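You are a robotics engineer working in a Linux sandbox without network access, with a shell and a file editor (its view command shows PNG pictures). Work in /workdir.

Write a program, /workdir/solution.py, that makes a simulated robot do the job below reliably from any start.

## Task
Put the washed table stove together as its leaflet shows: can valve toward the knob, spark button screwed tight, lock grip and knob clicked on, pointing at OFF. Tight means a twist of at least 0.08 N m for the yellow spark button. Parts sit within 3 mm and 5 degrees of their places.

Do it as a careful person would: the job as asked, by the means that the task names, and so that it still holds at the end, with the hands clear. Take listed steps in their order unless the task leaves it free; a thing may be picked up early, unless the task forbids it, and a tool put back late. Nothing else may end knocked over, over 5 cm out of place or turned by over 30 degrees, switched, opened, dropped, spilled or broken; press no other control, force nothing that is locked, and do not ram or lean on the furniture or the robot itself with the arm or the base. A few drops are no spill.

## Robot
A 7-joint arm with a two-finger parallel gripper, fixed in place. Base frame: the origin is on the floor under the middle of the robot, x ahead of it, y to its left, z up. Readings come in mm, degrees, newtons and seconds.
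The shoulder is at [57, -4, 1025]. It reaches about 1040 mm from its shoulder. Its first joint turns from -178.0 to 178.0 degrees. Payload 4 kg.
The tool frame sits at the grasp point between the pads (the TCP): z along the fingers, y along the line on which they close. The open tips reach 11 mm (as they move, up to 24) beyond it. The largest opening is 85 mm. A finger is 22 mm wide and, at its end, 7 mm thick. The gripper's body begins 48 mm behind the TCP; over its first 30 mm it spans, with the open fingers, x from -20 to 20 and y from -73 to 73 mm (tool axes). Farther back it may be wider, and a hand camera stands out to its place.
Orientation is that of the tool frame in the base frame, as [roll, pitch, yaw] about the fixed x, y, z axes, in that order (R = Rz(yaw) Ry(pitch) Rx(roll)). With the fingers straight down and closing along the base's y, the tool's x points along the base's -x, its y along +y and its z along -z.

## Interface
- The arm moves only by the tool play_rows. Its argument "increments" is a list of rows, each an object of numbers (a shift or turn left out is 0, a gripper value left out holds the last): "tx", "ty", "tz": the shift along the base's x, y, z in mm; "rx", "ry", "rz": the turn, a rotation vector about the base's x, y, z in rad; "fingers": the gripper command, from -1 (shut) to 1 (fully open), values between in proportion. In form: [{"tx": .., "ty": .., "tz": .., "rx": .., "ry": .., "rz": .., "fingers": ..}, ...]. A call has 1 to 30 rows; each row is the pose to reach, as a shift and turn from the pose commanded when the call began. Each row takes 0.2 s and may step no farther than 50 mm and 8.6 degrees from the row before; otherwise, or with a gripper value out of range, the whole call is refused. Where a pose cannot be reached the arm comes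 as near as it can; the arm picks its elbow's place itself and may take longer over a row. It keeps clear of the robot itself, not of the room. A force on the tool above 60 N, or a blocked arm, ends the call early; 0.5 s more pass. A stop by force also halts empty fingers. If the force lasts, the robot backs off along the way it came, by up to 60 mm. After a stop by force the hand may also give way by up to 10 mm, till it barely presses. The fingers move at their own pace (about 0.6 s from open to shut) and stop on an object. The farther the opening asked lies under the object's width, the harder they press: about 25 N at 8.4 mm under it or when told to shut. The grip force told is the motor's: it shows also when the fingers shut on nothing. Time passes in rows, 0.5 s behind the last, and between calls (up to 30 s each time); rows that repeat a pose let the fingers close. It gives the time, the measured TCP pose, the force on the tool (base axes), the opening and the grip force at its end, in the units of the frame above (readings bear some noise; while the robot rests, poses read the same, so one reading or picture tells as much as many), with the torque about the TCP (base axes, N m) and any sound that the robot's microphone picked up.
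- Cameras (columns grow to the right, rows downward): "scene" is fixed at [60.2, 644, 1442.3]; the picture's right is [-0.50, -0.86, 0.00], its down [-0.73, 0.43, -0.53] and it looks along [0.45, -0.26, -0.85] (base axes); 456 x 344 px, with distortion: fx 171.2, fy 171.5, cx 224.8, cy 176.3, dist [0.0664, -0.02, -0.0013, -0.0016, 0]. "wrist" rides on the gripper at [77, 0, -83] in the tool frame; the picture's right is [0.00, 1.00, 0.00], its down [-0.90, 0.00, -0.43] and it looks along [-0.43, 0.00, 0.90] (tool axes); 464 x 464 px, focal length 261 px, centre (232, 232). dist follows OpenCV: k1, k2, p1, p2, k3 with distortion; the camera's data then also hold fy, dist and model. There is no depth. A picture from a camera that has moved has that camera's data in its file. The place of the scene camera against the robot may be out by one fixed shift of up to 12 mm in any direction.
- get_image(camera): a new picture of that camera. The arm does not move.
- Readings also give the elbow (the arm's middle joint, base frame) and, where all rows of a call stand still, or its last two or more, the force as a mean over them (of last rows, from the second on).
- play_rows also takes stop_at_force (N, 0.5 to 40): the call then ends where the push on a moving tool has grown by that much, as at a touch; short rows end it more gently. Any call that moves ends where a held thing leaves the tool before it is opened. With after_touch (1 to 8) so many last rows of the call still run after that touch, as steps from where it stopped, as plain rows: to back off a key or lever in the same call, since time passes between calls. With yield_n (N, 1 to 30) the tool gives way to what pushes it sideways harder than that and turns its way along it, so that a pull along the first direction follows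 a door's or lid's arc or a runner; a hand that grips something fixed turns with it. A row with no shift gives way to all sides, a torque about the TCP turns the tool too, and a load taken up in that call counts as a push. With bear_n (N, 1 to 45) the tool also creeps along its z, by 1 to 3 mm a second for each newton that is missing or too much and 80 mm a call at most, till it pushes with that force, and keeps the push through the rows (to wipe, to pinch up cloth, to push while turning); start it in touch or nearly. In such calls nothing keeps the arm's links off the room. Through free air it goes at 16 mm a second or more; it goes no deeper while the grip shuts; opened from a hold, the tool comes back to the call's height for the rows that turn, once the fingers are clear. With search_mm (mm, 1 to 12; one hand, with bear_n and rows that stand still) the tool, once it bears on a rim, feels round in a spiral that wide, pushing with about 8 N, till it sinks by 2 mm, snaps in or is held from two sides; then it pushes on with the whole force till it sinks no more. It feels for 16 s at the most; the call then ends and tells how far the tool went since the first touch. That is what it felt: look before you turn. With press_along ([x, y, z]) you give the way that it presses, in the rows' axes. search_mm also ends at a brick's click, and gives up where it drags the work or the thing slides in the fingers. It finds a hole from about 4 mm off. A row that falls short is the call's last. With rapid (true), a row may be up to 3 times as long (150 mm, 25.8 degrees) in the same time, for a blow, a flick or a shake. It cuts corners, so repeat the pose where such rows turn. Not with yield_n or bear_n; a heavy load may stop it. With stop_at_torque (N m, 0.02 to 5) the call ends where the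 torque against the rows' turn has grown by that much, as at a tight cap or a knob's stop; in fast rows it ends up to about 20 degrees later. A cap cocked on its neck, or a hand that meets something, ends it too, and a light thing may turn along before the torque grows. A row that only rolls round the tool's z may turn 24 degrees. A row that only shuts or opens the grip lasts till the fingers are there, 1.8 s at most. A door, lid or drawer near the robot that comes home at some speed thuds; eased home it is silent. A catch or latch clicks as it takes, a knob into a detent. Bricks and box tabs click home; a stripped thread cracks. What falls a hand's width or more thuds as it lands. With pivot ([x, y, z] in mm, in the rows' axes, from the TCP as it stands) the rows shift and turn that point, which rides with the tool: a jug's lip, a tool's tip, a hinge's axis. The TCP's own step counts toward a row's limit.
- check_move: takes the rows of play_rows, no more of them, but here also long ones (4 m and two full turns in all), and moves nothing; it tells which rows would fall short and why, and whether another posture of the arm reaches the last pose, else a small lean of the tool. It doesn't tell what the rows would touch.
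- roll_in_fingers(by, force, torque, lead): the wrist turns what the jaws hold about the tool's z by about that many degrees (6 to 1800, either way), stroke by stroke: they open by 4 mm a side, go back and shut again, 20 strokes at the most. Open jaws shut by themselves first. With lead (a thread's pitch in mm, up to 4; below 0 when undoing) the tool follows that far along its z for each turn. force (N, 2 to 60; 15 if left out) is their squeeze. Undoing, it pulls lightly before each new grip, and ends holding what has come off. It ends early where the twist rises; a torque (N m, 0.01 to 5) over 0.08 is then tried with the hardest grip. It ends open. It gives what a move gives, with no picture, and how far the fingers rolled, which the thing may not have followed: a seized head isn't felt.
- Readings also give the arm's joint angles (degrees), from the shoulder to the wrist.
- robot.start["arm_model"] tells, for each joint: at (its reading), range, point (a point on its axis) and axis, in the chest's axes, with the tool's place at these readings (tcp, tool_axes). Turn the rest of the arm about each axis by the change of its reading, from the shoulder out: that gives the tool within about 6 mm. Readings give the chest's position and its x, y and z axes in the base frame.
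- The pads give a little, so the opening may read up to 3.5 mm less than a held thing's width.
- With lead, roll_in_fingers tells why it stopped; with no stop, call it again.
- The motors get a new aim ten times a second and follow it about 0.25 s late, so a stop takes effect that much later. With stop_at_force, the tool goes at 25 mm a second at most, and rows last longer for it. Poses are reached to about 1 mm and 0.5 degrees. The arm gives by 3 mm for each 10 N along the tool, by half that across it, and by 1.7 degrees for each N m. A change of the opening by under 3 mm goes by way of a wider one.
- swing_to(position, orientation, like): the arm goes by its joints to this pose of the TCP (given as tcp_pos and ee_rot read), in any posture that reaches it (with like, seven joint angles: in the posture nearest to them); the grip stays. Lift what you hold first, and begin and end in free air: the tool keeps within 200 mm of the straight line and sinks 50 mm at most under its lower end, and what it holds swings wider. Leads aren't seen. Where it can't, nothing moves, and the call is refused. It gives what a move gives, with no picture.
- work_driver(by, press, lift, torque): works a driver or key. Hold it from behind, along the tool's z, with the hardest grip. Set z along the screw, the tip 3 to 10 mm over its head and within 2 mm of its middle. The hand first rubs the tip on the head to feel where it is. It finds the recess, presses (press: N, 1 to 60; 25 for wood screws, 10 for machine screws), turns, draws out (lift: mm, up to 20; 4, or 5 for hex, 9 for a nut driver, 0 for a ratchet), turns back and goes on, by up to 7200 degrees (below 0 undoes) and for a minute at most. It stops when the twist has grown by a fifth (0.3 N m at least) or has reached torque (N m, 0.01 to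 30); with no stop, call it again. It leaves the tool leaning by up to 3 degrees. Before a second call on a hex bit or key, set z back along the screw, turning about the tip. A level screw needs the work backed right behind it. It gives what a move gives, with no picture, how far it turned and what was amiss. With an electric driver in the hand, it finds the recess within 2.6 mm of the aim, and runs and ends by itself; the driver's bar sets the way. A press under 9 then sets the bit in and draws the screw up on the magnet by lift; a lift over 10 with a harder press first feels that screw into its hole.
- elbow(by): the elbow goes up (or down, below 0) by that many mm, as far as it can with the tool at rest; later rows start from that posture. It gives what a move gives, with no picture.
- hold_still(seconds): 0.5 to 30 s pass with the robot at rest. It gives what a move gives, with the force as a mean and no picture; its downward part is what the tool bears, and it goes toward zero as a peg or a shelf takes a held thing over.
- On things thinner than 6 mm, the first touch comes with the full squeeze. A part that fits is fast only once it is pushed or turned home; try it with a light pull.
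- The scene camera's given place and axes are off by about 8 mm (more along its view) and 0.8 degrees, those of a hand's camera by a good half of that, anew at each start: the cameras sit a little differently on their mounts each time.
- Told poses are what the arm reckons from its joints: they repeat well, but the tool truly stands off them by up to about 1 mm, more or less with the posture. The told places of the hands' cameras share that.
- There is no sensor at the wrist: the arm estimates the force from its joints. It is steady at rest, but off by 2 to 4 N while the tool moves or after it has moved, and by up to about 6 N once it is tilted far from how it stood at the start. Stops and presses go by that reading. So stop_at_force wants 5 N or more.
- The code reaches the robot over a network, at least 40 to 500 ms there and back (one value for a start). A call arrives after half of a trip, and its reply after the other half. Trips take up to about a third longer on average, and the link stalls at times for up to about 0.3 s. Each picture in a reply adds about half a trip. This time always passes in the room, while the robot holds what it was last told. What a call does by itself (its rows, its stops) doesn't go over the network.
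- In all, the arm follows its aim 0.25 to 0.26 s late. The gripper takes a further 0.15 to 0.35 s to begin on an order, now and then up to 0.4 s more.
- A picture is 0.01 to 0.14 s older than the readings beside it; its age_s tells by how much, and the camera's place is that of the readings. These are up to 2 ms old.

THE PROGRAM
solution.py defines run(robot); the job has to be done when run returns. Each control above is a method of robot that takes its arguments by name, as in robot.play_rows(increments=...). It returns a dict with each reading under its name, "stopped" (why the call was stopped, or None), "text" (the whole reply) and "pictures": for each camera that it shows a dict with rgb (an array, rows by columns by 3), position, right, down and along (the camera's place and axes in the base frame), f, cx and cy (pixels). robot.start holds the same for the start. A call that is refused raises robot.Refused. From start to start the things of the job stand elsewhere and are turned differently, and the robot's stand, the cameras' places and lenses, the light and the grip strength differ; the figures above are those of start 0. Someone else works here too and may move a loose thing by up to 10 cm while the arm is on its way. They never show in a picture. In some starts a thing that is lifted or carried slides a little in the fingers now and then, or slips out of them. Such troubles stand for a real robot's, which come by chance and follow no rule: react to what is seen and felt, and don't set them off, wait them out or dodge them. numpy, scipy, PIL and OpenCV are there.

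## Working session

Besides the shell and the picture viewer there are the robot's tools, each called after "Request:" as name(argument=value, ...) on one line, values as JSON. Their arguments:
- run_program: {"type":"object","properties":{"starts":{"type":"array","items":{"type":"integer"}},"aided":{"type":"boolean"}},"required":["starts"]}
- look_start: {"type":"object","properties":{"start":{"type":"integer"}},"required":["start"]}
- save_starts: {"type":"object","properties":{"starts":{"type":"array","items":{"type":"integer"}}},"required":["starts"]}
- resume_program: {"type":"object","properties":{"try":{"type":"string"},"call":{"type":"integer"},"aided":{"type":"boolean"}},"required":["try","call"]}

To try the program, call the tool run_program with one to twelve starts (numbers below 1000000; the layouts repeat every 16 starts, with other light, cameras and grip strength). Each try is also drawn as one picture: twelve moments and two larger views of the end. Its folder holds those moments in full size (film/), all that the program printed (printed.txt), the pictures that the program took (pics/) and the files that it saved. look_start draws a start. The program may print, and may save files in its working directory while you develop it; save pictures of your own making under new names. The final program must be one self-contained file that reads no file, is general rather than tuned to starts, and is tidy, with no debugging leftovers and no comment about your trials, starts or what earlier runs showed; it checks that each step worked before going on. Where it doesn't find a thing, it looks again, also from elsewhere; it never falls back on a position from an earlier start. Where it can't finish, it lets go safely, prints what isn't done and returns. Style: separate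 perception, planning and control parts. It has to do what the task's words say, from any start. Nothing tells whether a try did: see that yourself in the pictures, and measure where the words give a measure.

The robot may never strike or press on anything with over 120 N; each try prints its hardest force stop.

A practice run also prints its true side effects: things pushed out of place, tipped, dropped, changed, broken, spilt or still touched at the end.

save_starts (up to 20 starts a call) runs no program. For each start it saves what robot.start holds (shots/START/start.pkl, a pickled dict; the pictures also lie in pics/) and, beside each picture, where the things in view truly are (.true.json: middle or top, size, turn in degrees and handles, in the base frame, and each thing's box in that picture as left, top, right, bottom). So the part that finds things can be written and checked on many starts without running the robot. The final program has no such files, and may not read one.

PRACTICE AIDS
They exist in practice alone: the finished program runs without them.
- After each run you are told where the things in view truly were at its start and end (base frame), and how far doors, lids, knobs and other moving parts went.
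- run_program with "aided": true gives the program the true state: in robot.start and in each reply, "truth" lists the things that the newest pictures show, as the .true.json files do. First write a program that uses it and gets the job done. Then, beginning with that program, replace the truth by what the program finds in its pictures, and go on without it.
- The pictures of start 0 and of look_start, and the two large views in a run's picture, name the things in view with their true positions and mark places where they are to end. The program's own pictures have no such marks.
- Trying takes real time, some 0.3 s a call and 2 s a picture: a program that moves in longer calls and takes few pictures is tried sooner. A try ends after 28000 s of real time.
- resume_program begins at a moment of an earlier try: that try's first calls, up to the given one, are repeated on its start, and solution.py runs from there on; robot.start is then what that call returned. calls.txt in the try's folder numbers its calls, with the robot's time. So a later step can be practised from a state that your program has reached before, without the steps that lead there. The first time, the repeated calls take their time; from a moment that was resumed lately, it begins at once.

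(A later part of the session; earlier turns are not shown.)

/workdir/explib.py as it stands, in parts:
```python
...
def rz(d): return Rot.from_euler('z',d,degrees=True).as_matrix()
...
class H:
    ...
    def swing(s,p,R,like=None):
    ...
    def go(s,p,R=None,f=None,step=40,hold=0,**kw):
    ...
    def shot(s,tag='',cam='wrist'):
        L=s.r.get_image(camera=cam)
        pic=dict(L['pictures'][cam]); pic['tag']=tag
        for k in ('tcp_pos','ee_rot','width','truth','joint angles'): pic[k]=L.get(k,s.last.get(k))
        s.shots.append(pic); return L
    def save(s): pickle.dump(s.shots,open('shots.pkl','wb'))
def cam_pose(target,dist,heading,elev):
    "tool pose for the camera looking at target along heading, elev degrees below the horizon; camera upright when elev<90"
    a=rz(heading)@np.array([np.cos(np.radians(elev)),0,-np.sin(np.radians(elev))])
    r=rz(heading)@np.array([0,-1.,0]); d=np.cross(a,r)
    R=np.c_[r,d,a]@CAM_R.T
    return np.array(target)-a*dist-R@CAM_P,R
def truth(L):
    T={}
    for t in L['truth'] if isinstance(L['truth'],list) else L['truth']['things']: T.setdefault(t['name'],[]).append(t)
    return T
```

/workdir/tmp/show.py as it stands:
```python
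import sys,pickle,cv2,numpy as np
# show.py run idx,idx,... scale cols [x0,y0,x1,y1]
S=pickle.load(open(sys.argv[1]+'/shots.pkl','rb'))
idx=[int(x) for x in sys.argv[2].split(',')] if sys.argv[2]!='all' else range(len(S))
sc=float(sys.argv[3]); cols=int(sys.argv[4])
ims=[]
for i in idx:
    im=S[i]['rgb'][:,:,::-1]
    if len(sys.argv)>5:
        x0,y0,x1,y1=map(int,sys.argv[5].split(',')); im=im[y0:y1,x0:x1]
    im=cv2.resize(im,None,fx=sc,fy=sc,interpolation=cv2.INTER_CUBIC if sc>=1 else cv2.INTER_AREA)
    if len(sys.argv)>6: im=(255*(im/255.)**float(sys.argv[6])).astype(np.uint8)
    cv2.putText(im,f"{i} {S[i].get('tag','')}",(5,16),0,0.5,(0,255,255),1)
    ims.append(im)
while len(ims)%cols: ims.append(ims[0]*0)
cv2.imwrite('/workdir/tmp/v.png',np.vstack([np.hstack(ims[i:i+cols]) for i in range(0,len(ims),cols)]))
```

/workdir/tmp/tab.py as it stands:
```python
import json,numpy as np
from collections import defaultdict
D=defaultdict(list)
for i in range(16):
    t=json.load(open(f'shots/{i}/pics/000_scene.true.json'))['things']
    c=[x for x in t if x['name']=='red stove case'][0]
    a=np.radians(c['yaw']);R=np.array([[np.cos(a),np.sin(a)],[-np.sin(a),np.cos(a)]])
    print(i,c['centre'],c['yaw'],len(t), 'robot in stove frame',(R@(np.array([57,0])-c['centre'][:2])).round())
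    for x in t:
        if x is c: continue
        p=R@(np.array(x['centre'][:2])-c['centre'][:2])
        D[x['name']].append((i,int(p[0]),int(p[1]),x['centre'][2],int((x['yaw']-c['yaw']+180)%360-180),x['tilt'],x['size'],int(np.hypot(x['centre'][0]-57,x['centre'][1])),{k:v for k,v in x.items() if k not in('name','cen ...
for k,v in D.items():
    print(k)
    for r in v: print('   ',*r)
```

View /workdir/tmp/v.png

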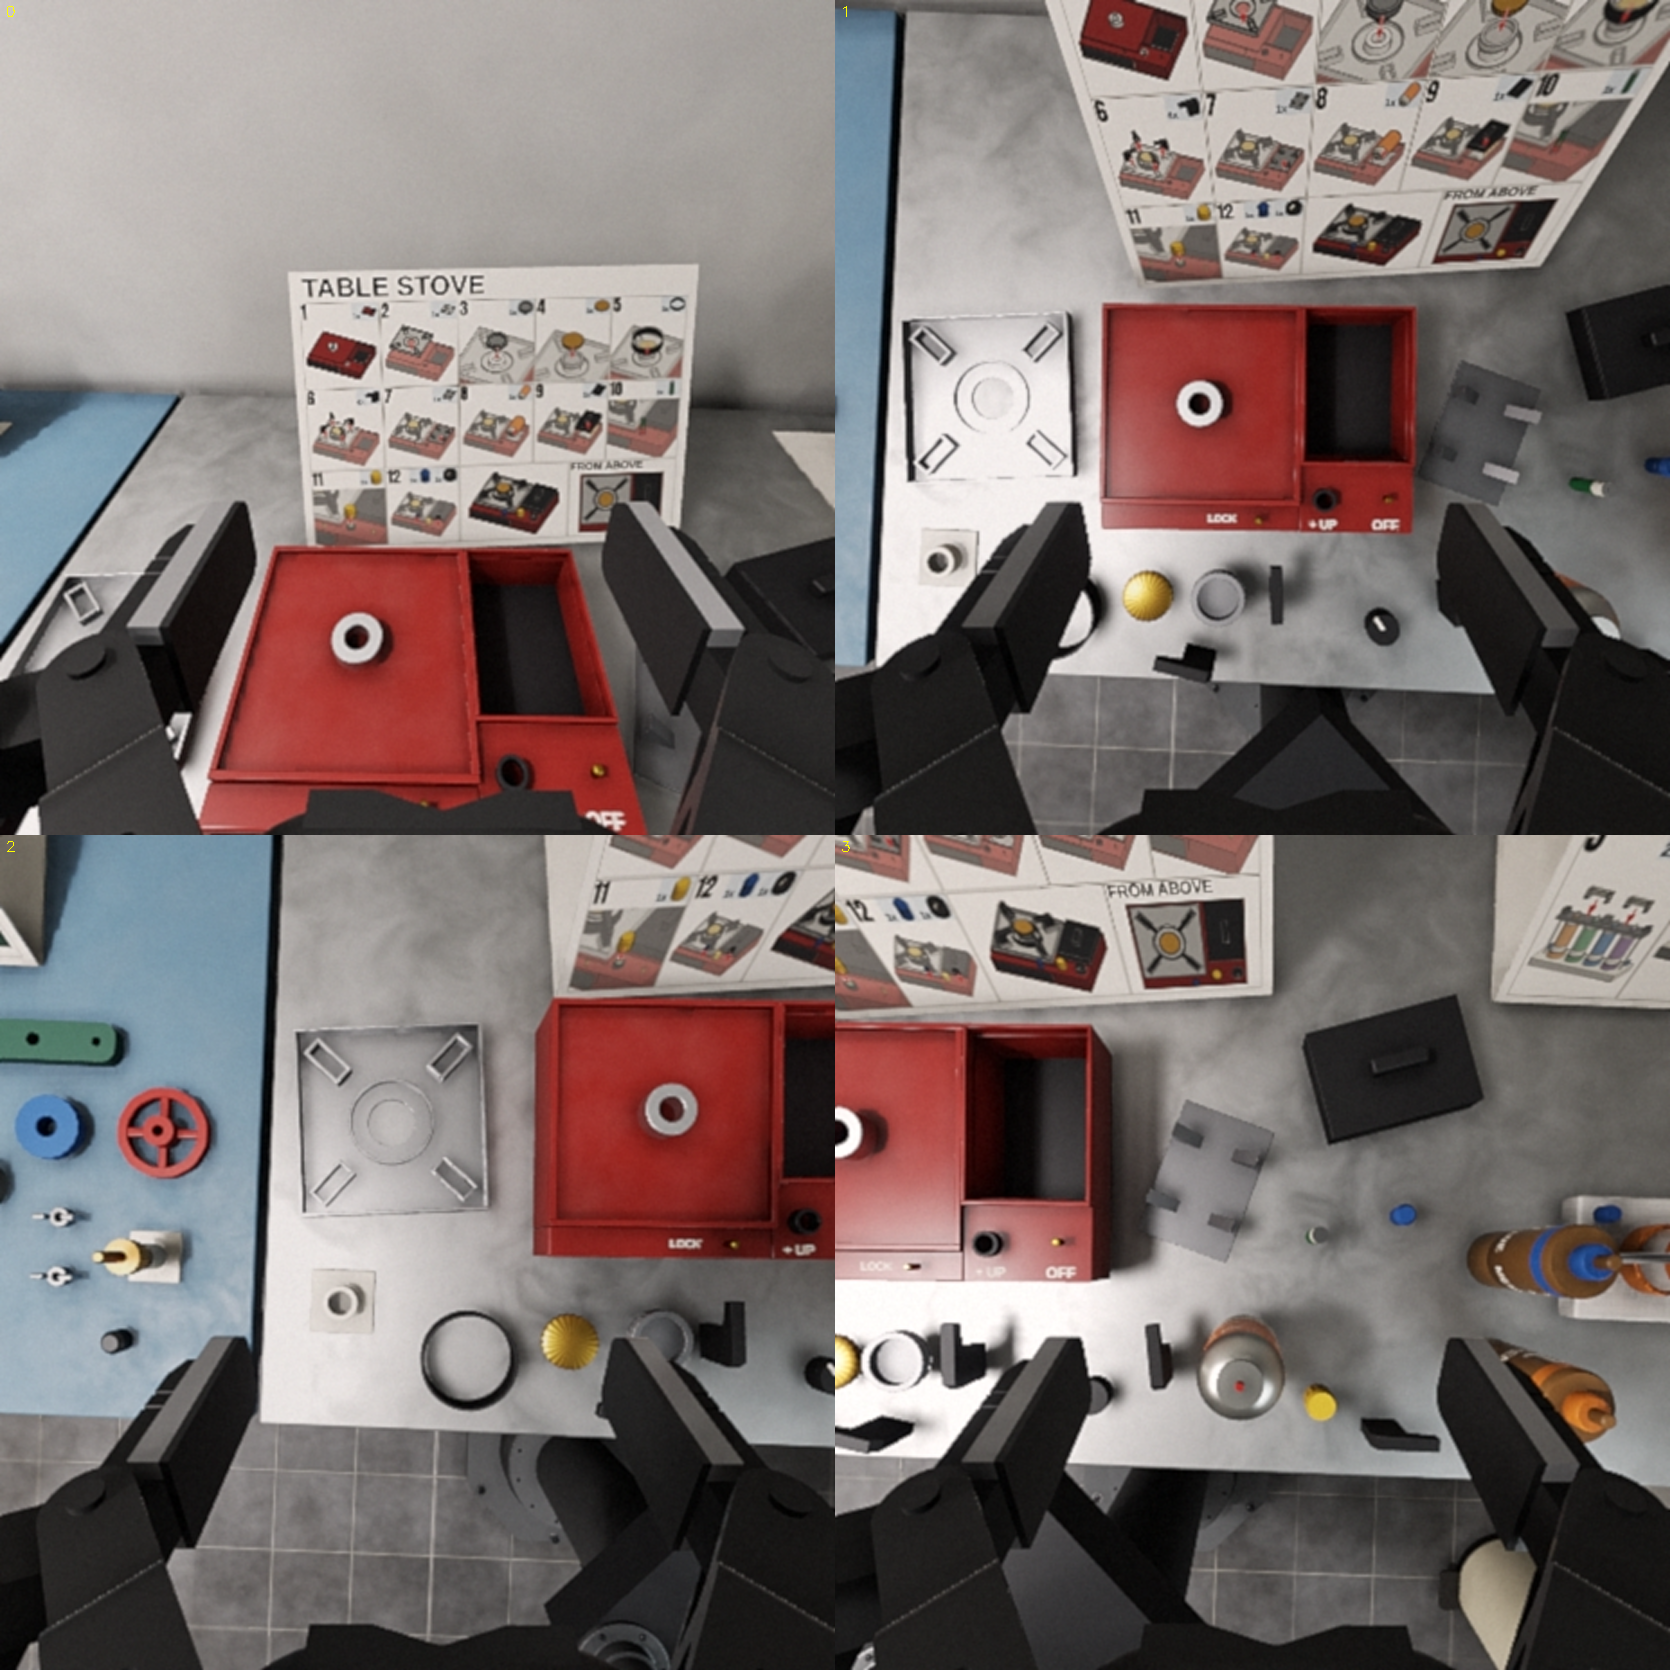

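```bash
cd /workdir; cat > tmp/geo.py <<'E'
import pickle,numpy as np,cv2,sys
sys.path.insert(0,'/workdir')
from explib import *
np.set_printoptions(precision=1,suppress=True,linewidth=200)
def load(run): return pickle.load(open(f'/workdir/runs/{run}/shots.pkl','rb'))
def ray(p,u,v): return p['right']*(u-p['cx'])/p['f']+p['down']*(v-p['cy'])/p['f']+p['along']
def onz(p,u,v,z):
    d=ray(p,u,v); return p['position']+d*(z-p['position'][2])/d[2]
def proj(p,X):
    d=np.asarray(X)-p['position']; z=d@p['along']; return np.stack([d@p['right']/z*p['f']+p['cx'],d@p['down']/z*p['f']+p['cy']],-1)
E
cd tmp; python3 -c "
from geo import *
S=load('002_start8')
C=np.array([323,489,740.]);L=lambda X:rz(43)@(X-C)
a=onz(S[1],308/1.8,282/1.8,742);b=onz(S[1],705/1.8,266/1.8,742);print(L(a),L(b))
e=(b-a)/np.linalg.norm(b-a)
for base,(u,v) in ((a,(289,272)),(b,(698,264))):
    d=ray(S[0],u/1.8,v/1.8);t=(base-S[0]['position'])@e/(d@e);print(L(S[0]['position']+t*d))
"
```

```text
[-118.4  147.7    2. ] [303.3 165.7   2. ]
[-123.3  262.   279. ]
[296.6 323.  263.4]
```

```bash
cd /workdir; cat > ex1.py <<'E'
def run(robot):
    h=H(robot)
    T=truth(robot.start); c=T['red stove case'][0]; yaw=c['yaw']; C=np.array(c['centre']); C[2]=740
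    W=lambda x,y,z: C+rz(yaw)@np.array([x,y,z])
    def LF(u,v): return W(-118+420*u,148+18*u+135*v,270*v)
    p,R=cam_pose(LF(.2,.7),260,yaw+92,40); h.swing(p,R)
    for v,el,d in ((.72,35,165),(.45,45,175),(.17,65,185)):
        for u in (.15,.5,.85):
            p,R=cam_pose(LF(u,v),d,yaw+92,el)
            h.go(p,R); h.shot()
        h.go(h.p+rz(yaw)@[0,-30,30])
    h.save()
E
cat explib.py ex1.py > solution.py
```

```text
(no output)
```

Request:
run_program(starts=[8], aided=true)

```text
start 8: the program ran to its end; ended at 35 s after 22 calls; force stops 0; side effects: none; picture: runs/003_start8/film.png
truly, at the start (base frame, mm): red stove case middle [323.0, 489.0, 777.0], turned -43.0 degrees; steel drip pan middle [133.0, 693.0, 749.0], turned -40.0 degrees; grey burner head middle [174.0, 384.0, 757.0], turned -44.0 degrees; brass burner cap middle [116.0, 431.0, 748.0], turned -45.0 degrees; black wind ring middle [36.0, 483.0, 753.0], turned 40.0 degrees; pot support middle [107.0, 360.0, 764.0], turned -56.0 degrees; pot support middle [221.0, 351.0, 764.0], turned -131.0 degrees; pot support middle [348.0, 231.0, 764.0], turned -127.0 degrees; pot support middle [455.0, 33.0, 764.0], turned 135.0 degrees; grey can cradle middle [484.0, 320.0, 754.0], turned -63.0 degrees; orange gas can middle [402.0, 180.0, 805.0], turned -141.0 degrees; black can cover middle [676.0, 276.0, 762.0], turned 62.0 degrees; green battery middle [523.0, 213.0, 765.0], turned -125.0 degrees; gas knob middle [272.0, 244.0, 749.0], turned 173.0 degrees; blue lock grip middle [595.0, 172.0, 752.0], turned 155.0 degrees; yellow spark button middle [422.0, 98.0, 753.0], turned 32.0 degrees
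truly, at the end (base frame, mm): red stove case middle [323.0, 489.0, 777.0], turned -43.0 degrees; steel drip pan middle [133.0, 693.0, 749.0], turned -40.0 degrees; grey burner head middle [174.0, 384.0, 757.0], turned -44.0 degrees; brass burner cap middle [116.0, 431.0, 748.0], turned -45.0 degrees; black wind ring middle [36.0, 483.0, 753.0], turned 40.0 degrees; pot support middle [107.0, 360.0, 764.0], turned -56.0 degrees; pot support middle [221.0, 351.0, 764.0], turned -131.0 degrees; pot support middle [348.0, 231.0, 764.0], turned -127.0 degrees; pot support middle [455.0, 33.0, 764.0], turned 135.0 degrees; grey can cradle middle [484.0, 320.0, 754.0], turned -63.0 degrees; orange gas can middle [402.0, 180.0, 805.0], turned -141.0 degrees; black can cover middle [676.0, 276.0, 762.0], turned 62.0 degrees; gas knob middle [272.0, 244.0, 749.0], turned 173.0 degrees; stove leaflet middle [547.0, 614.0, 873.0], turned -39.0 degrees; stained membrane filter middle [633.0, 81.0, 816.0], turned -45.0 degrees; thumb nut middle [693.0, 28.0, 914.0], turned -45.0 degrees
swing [ 375.  588. 1001.] [375.2, 588.0, 1000.3] [80.6, 36.4, 12.6, 119.3, -24.3, -49.5, 3.3] 7.9 None
go [408.6 658.1 939.5] [409.0, 658.1, 939.9] [-179.9, -80.7, 48.7] F [-1.8, 1.8, -5.3] w 85.2 9.4 None []
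go [520.4 562.4 939.5] [520.2, 562.3, 940.0] [-179.4, -80.6, 48.3] F [-0.8, 0.0, -2.7] w 85.2 11.8 None []
go [632.2 466.8 939.5] [632.0, 466.8, 939.5] [-179.7, -80.6, 48.6] F [-3.2, 2.9, -4.4] w 85.2 14.2 None []
go [611.7 444.8 969.5] [611.0, 445.0, 969.7] [-179.8, -80.5, 48.6] F [-1.2, 0.1, -5.5] w 85.2 16.2 None []
go [380.3 627.5 885. ] [380.0, 628.3, 884.8] [179.7, -70.4, 49.3] F [-1.7, 0.9, -4.0] w 85.2 19.1 None []
go [492.1 531.8 885. ] [491.6, 531.7, 885.1] [179.9, -70.4, 49.2] F [0.3, 0.6, -5.3] w 85.2 21.4 None []
go [603.9 436.2 885. ] [604.0, 436.5, 885.3] [179.8, -70.4, 49.3] F [-2.7, 1.2, -3.6] w 85.2 23.7 None []
go [583.5 414.3 915. ] [582.7, 414.4, 915.1] [179.6, -70.4, 49.3] F [-0.6, 1.4, -3.5] w 85.2 25.7 None []
go [359.9 606.  841.4] [359.4, 606.2, 841.4] [-179.7, -50.5, 48.6] F [-2.4, 1.3, -3.8] w 85.2 28.2 None []
go [471.7 510.3 841.4] [470.9, 511.7, 842.1] [-179.9, -50.6, 49.1] F [-1.0, 0.0, -4.7] w 85.2 30.6 None []
go [583.5 414.7 841.4] [582.9, 415.1, 840.9] [-179.9, -50.5, 49.1] F [-0.7, 1.7, -2.8] w 85.2 32.9 None []
go [563.  392.7 871.4] [562.6, 392.4, 871.4] [179.9, -50.6, 49.1] F [-1.1, 2.1, -3.0] w 85.2 34.8 None []
```

```bash
cd /workdir/tmp; python3 -c "
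from geo import *
S=load('003_start8')
ims=[cv2.resize(s['rgb'][90:330,60:404,::-1],None,fx=2.6,fy=2.6,interpolation=cv2.INTER_CUBIC) for s in S]
cv2.imwrite('v.png',np.vstack([np.hstack(ims[0:2]),np.hstack(ims[2:4]),np.hstack(ims[4:6])]))
cv2.imwrite('v2.png',np.vstack([np.hstack(ims[6:8]),np.hstack([ims[8],ims[8]*0])]))
"
```

```text
(no output)
```

View /workdir/tmp/v.png

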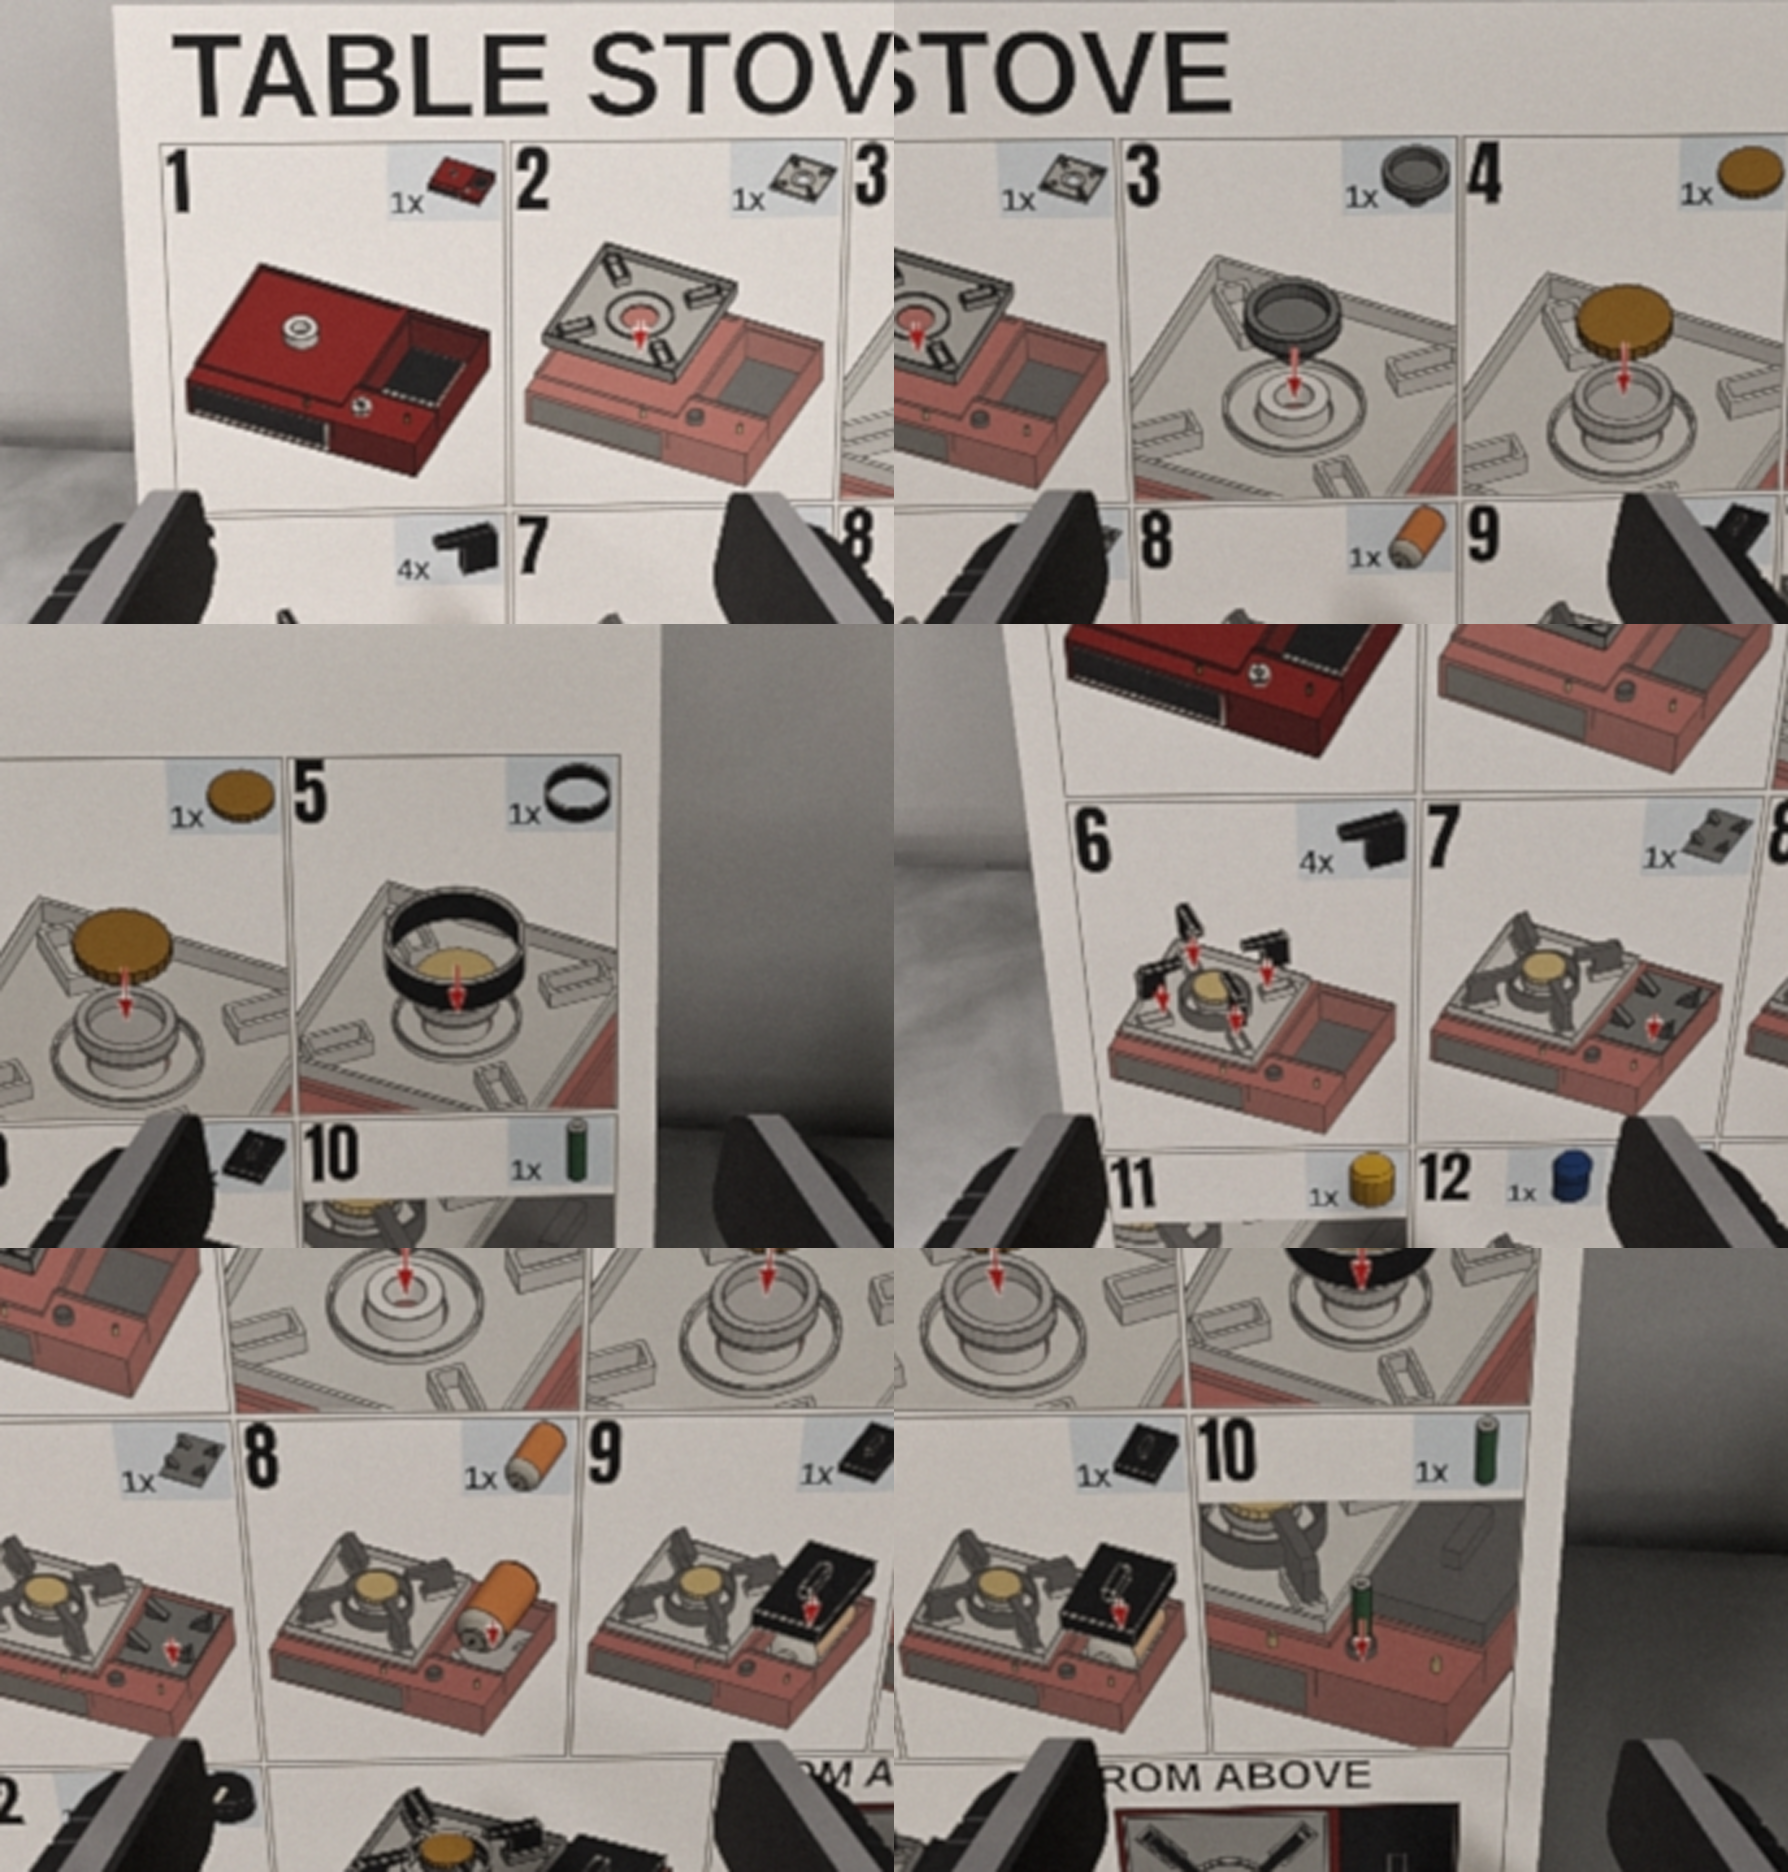

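View /workdir/tmp/v2.png

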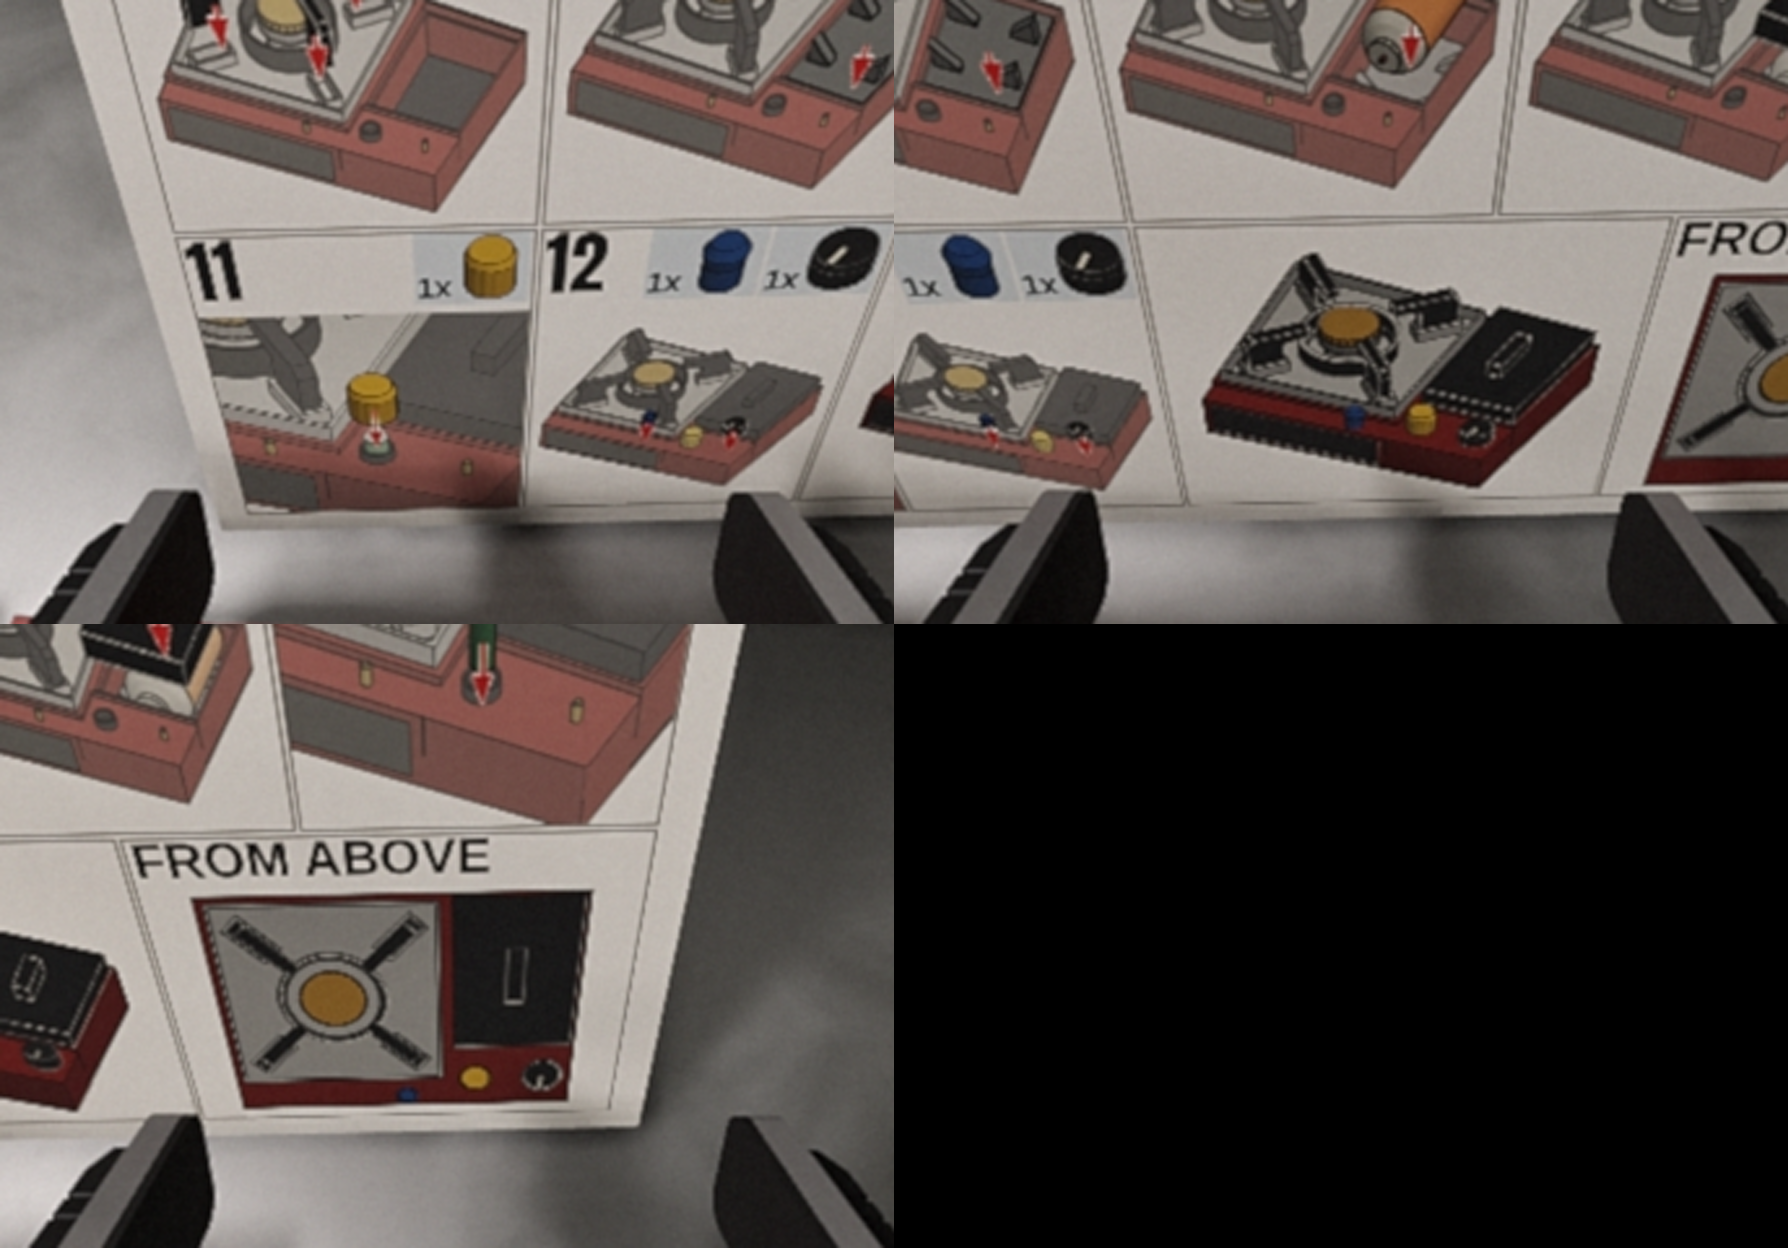

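```bash
cd /workdir
cat > ex1.py <<'E'
def run(robot):
    h=H(robot)
    T=truth(robot.start); c=T['red stove case'][0]; yaw=c['yaw']; C=np.array(c['centre']); C[2]=740
    W=lambda x,y,z: C+rz(yaw)@np.array([x,y,z])
    p,R=cam_pose(W(0,0,50),350,yaw+90,90); h.swing(p,R)
    def view(tag,tg,d,hd,el):
        p,R=cam_pose(tg,d,yaw+hd,el)
        if np.linalg.norm(p-h.p)>150 or np.linalg.norm(R-h.R)>.7: 
            h.go(h.p+[0,0,max(0,960-h.p[2])]); 
            try: h.go(np.r_[p[:2],max(960,p[2])],R)
            except robot.Refused: h.swing(np.r_[p[:2],max(960,p[2])],R)
        h.go(p,R,hold=2); h.shot(tag)
    P=lambda n,i=0: np.array(T[n][i]['centre'])
    items=[('deck',W(-50,0,70),230),('bay',W(95,30,60),220),('panel',W(80,-80,60),175),('pan',P('steel drip pan'),230),('head',P('grey burner head'),190),('cap',P('brass burner cap'),190),('ring',P('black wind ring'),200),
      ('sup',P('pot support',0),190),('knob',P('gas knob'),170),('cradle',P('grey can cradle'),220),('cover',P('black can cover'),220),('bat',P('green battery'),190),('lock',P('blue lock grip'),190),('btn',P('yellow spark button'),190),('can',P('orange gas can'),230)]
    for tag,tg,d in items: view(tag,tg,d,90,90)
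    for tag,tg,d in items[::-1]: view(tag,tg,d+15,90,50) if tag not in('bat','lock','cradle') else view(tag,tg,d+60,90,60)
    for tag,tg,d in items: view(tag,tg,d,0 if tag in ('deck','bay','panel','pan','head','cap','ring','sup','knob') else 180,138)
    h.save()
E
sed -i 's/^        print(.go.,/        if L["stopped"] or np.linalg.norm(np.array(L["tcp_pos"])-p)>3 or kw or f is not None: print("go",/' explib.py; grep -n '"go"' explib.py; cat explib.py ex1.py > solution.py
```

```text
35:        if L["stopped"] or np.linalg.norm(np.array(L["tcp_pos"])-p)>3 or kw or f is not None: print("go",np.round(p,1),L['tcp_pos'],L['ee_rot'],'F',L['wrist_force'],'w',L['width'],L['t'],L['stopped'],list(L['pictures']))
```

Request:
run_program(starts=[8], aided=true)

```text
start 8: the program ran to its end; ended at 233 s after 139 calls; force stops 0; side effects: none; picture: runs/004_start8/film.png
truly, at the start (base frame, mm): red stove case middle [323.0, 489.0, 777.0], turned -43.0 degrees; steel drip pan middle [133.0, 693.0, 749.0], turned -40.0 degrees; grey burner head middle [174.0, 384.0, 757.0], turned -44.0 degrees; brass burner cap middle [116.0, 431.0, 748.0], turned -45.0 degrees; black wind ring middle [36.0, 483.0, 753.0], turned 40.0 degrees; pot support middle [107.0, 360.0, 764.0], turned -56.0 degrees; pot support middle [221.0, 351.0, 764.0], turned -131.0 degrees; pot support middle [348.0, 231.0, 764.0], turned -127.0 degrees; pot support middle [455.0, 33.0, 764.0], turned 135.0 degrees; grey can cradle middle [484.0, 320.0, 754.0], turned -63.0 degrees; orange gas can middle [402.0, 180.0, 805.0], turned -141.0 degrees; black can cover middle [676.0, 276.0, 762.0], turned 62.0 degrees; green battery middle [523.0, 213.0, 765.0], turned -125.0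 degrees; gas knob middle [272.0, 244.0, 749.0], turned 173.0 degrees; blue lock grip middle [595.0, 172.0, 752.0], turned 155.0 degrees; yellow spark button middle [422.0, 98.0, 753.0], turned 32.0 degrees
truly, at the end (base frame, mm): red stove case middle [323.0, 489.0, 777.0], turned -43.0 degrees; steel drip pan middle [133.0, 693.0, 749.0], turned -40.0 degrees; grey burner head middle [174.0, 384.0, 757.0], turned -44.0 degrees; brass burner cap middle [116.0, 431.0, 748.0], turned -45.0 degrees; black wind ring middle [36.0, 483.0, 753.0], turned 40.0 degrees; pot support middle [107.0, 360.0, 764.0], turned -56.0 degrees; pot support middle [221.0, 351.0, 764.0], turned -131.0 degrees; pot support middle [348.0, 231.0, 764.0], turned -127.0 degrees; pot support middle [455.0, 33.0, 764.0], turned 135.0 degrees; grey can cradle middle [484.0, 320.0, 754.0], turned -63.0 degrees; orange gas can middle [402.0, 180.0, 805.0], turned -141.0 degrees; black can cover middle [676.0, 276.0, 762.0], turned 62.0 degrees; green battery middle [523.0, 213.0, 765.0], turned -125.0 degrees; gas knob middle [272.0, 244.0, 749.0], turned 173.0 degrees; blue lock grip middle [595.0, 172.0, 752.0], turned 155.0 degrees; yellow spark button middle [422.0, 98.0, 753.0], turned 32.0 degrees
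 [182.8 646.6 960. ] [346.4, 313.9, 1466.8] [-162.4, -38.3, 16.6] F [-2.7, 0.6, -2.1] w 85.2 177.0 None []
go [202.  357.8 960. ] [365.0, 24.3, 1467.3] [-162.2, -38.4, 16.5] F [-3.2, 2.5, -4.2] w 85.2 180.1 None []
go [202.  357.8 836.8] [365.5, 25.4, 1343.9] [-162.4, -38.3, 16.5] F [-0.9, 1.1, -4.5] w 85.2 182.2 None []
go [144.  404.8 827.8] [307.1, 72.1, 1334.5] [-162.4, -38.3, 16.5] F [-1.2, 1.5, -2.9] w 85.2 184.8 None []
go [ 69.5 451.8 839.5] [232.5, 118.3, 1346.3] [-162.4, -38.3, 16.5] F [-2.4, 0.7, -2.5] w 85.2 187.3 None []
go [135.  333.8 843.8] [298.6, 0.3, 1350.8] [-162.4, -38.3, 16.5] F [-1.7, 0.5, -3.2] w 85.2 190.0 None []
go [135.  333.8 960. ] [299.5, 0.5, 1466.9] [-162.4, -38.3, 16.5] F [-2.1, 0.3, -3.0] w 85.2 192.8 None []
go [289.2 228.  960. ] [330.1, -20.8, 1467.5] [-162.2, -38.7, 16.4] F [-1.7, 1.3, -4.0] w 85.2 194.2 None []
go [289.2 228.  815.4] [330.0, -20.3, 1323.0] [-162.2, -38.7, 16.3] F [-1.0, 1.3, -0.9] w 85.2 196.5 None []
go [289.2 228.  960. ] [330.1, -21.3, 1466.9] [-162.2, -38.6, 16.4] F [-0.6, 0.5, -2.3] w 85.2 198.8 None []
go [439.6 361.4 960. ] [393.9, 35.4, 1467.1] [-162.2, -38.5, -59.6] F [-0.8, -1.4, 1.3] w 85.2 202.7 None []
go [439.6 361.4 853.9] [393.3, 35.0, 1361.0] [-162.2, -38.5, -59.6] F [-0.1, 0.2, -0.3] w 85.2 204.7 None []
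go [439.6 361.4 960. ] [393.4, 35.0, 1467.3] [-162.3, -38.3, -59.6] F [0.6, -0.3, -1.8] w 85.2 206.9 None []
go [631.6 317.4 960. ] [508.4, 8.5, 1465.5] [-161.9, -38.6, -59.9] F [-1.5, -1.0, 0.6] w 85.2 208.9 None []
go [631.6 317.4 861.9] [508.0, 8.5, 1368.2] [-161.8, -38.7, -59.9] F [-0.7, 2.0, 0.4] w 85.2 211.3 None []
go [631.6 317.4 960. ] [508.9, 8.7, 1465.5] [-161.8, -38.7, -59.9] F [0.0, 0.8, -1.5] w 85.2 214.0 None []
go [495.  239.2 960. ] [372.2, -69.6, 1466.4] [-161.5, -38.9, -59.9] F [0.7, 1.5, 0.6] w 85.2 216.1 None []
go [495.  239.2 844.8] [372.1, -69.4, 1350.5] [-161.8, -38.7, -59.9] F [0.9, -0.2, 1.4] w 85.2 218.1 None []
go [567.  198.2 831.8] [443.9, -111.0, 1337.9] [-161.8, -38.7, -59.9] F [-0.5, 1.1, 0.1] w 85.2 220.6 None []
go [567.  198.2 960. ] [443.9, -110.7, 1466.0] [-161.9, -38.7, -60.0] F [-0.5, -1.9, 2.0] w 85.2 223.4 None []
go [394.  124.2 960. ] [271.3, -184.5, 1466.4] [-161.9, -38.8, -59.8] F [-0.5, -1.2, 1.0] w 85.2 226.4 None []
go [394.  124.2 832.8] [271.5, -184.6, 1339.0] [-162.0, -38.7, -59.8] F [0.6, -0.3, -0.1] w 85.2 229.2 None []
go [352.2 226.4 911.6] [229.4, -83.1, 1417.9] [-162.0, -38.7, -59.8] F [-1.1, -0.7, 0.3] w 85.2 232.0 None []
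```

```bash
cd /workdir; head -8 runs/004_start8/printed.txt | cut -c1-250; cd tmp; python3 -c "
from geo import *
S=load('004_start8')
for i,s in enumerate(S): print(i,s['tag'],s['joint angles'])
" | sed -n 14,34p; cd ..; python3 tmp/show.py runs/004_start8 0,1,2,3 2 2 0,40,464,424 0.8
```

```text
swing [ 300.  464. 1032.] [300.0, 464.0, 1031.8] [68.4, 14.4, 0.9, 98.3, 12.4, 43.8, -27.6] 9.1 None
go [249.  219.4 810.9] [249.3, 219.6, 927.4] [-180.0, -25.6, 47.0] F [-1.6, 1.2, -1.5] w 85.2 49.1 None []
go [249.  219.4 960. ] [248.8, 218.9, 1077.0] [180.0, -25.8, 47.1] F [-0.9, 0.8, -3.3] w 85.2 51.4 None []
go [461.  295.4 960. ] [461.5, 295.5, 1076.2] [180.0, -25.5, 47.0] F [-0.9, -0.4, -2.1] w 85.2 53.7 None []
go [461.  295.4 865.9] [461.3, 296.1, 982.6] [-180.0, -25.7, 47.1] F [0.0, -0.2, -0.8] w 85.2 55.6 None []
go [461.  295.4 960. ] [461.2, 295.8, 1076.9] [179.9, -25.7, 47.1] F [-1.8, 0.8, -2.3] w 85.2 57.9 None []
go [653.  251.4 960. ] [653.7, 251.8, 1076.5] [-179.8, -25.5, 47.1] F [-3.2, 1.0, -1.8] w 85.2 59.7 None []
go [653.  251.4 873.9] [653.3, 252.0, 990.9] [-180.0, -25.7, 47.1] F [-2.3, 0.7, -1.7] w 85.2 61.7 None []
13 btn [-7.2, 2.5, -1.3, 130.4, -35.6, 36.4, 80.1]
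14 can [0.3, -7.6, -11.7, 119.6, -21.4, 48.3, 46.5]
15 can [9.7, -23.9, 33.2, 145.0, -59.8, 49.3, 109.4]
16 btn [-2.6, -19.9, 27.6, 145.1, -62.2, 56.0, 115.7]
17 lock [-6.7, -1.0, -6.1, 112.5, -52.1, 44.8, 78.2]
18 bat [-3.9, -11.6, -11.2, 118.7, -48.8, 42.5, 67.3]
19 cover [-13.3, 13.7, -30.8, 110.6, -75.7, 22.1, 97.7]
20 cradle [3.3, -14.2, -26.6, 116.4, -34.4, 32.5, 36.8]
21 knob [22.8, -47.6, -26.5, 144.8, -39.0, 23.3, 22.7]
22 sup [13.4, -49.9, -22.3, 111.6, -29.3, 57.4, 11.3]
23 ring [13.4, -49.9, -22.3, 111.6, -29.3, 57.4, 11.3]
24 cap [20.7, -42.8, -9.0, 117.8, -26.6, 49.3, 23.2]
25 head [26.5, -37.9, 5.5, 116.2, -25.2, 49.5, 33.5]
26 pan [148.4, -16.6, 39.4, 85.9, 60.7, 75.1, -59.1]
27 panel [131.9, -55.9, 24.1, 87.4, 69.2, 91.6, -25.9]
28 bay [142.3, -51.2, 34.3, 73.0, 73.5, 89.1, -18.5]
29 deck [142.0, -40.4, 28.3, 81.3, 69.3, 90.1, -37.2]
30 deck [151.5, -21.9, 65.6, 46.2, 43.9, 98.9, -33.7]
31 bay [157.3, -30.8, 75.5, 33.9, 49.2, 100.4, -17.2]
32 panel [121.6, -32.5, 44.6, 64.0, 41.6, 94.9, -30.5]
33 pan [129.3, -17.2, 46.3, 69.5, 35.7, 85.6, -48.5]
```

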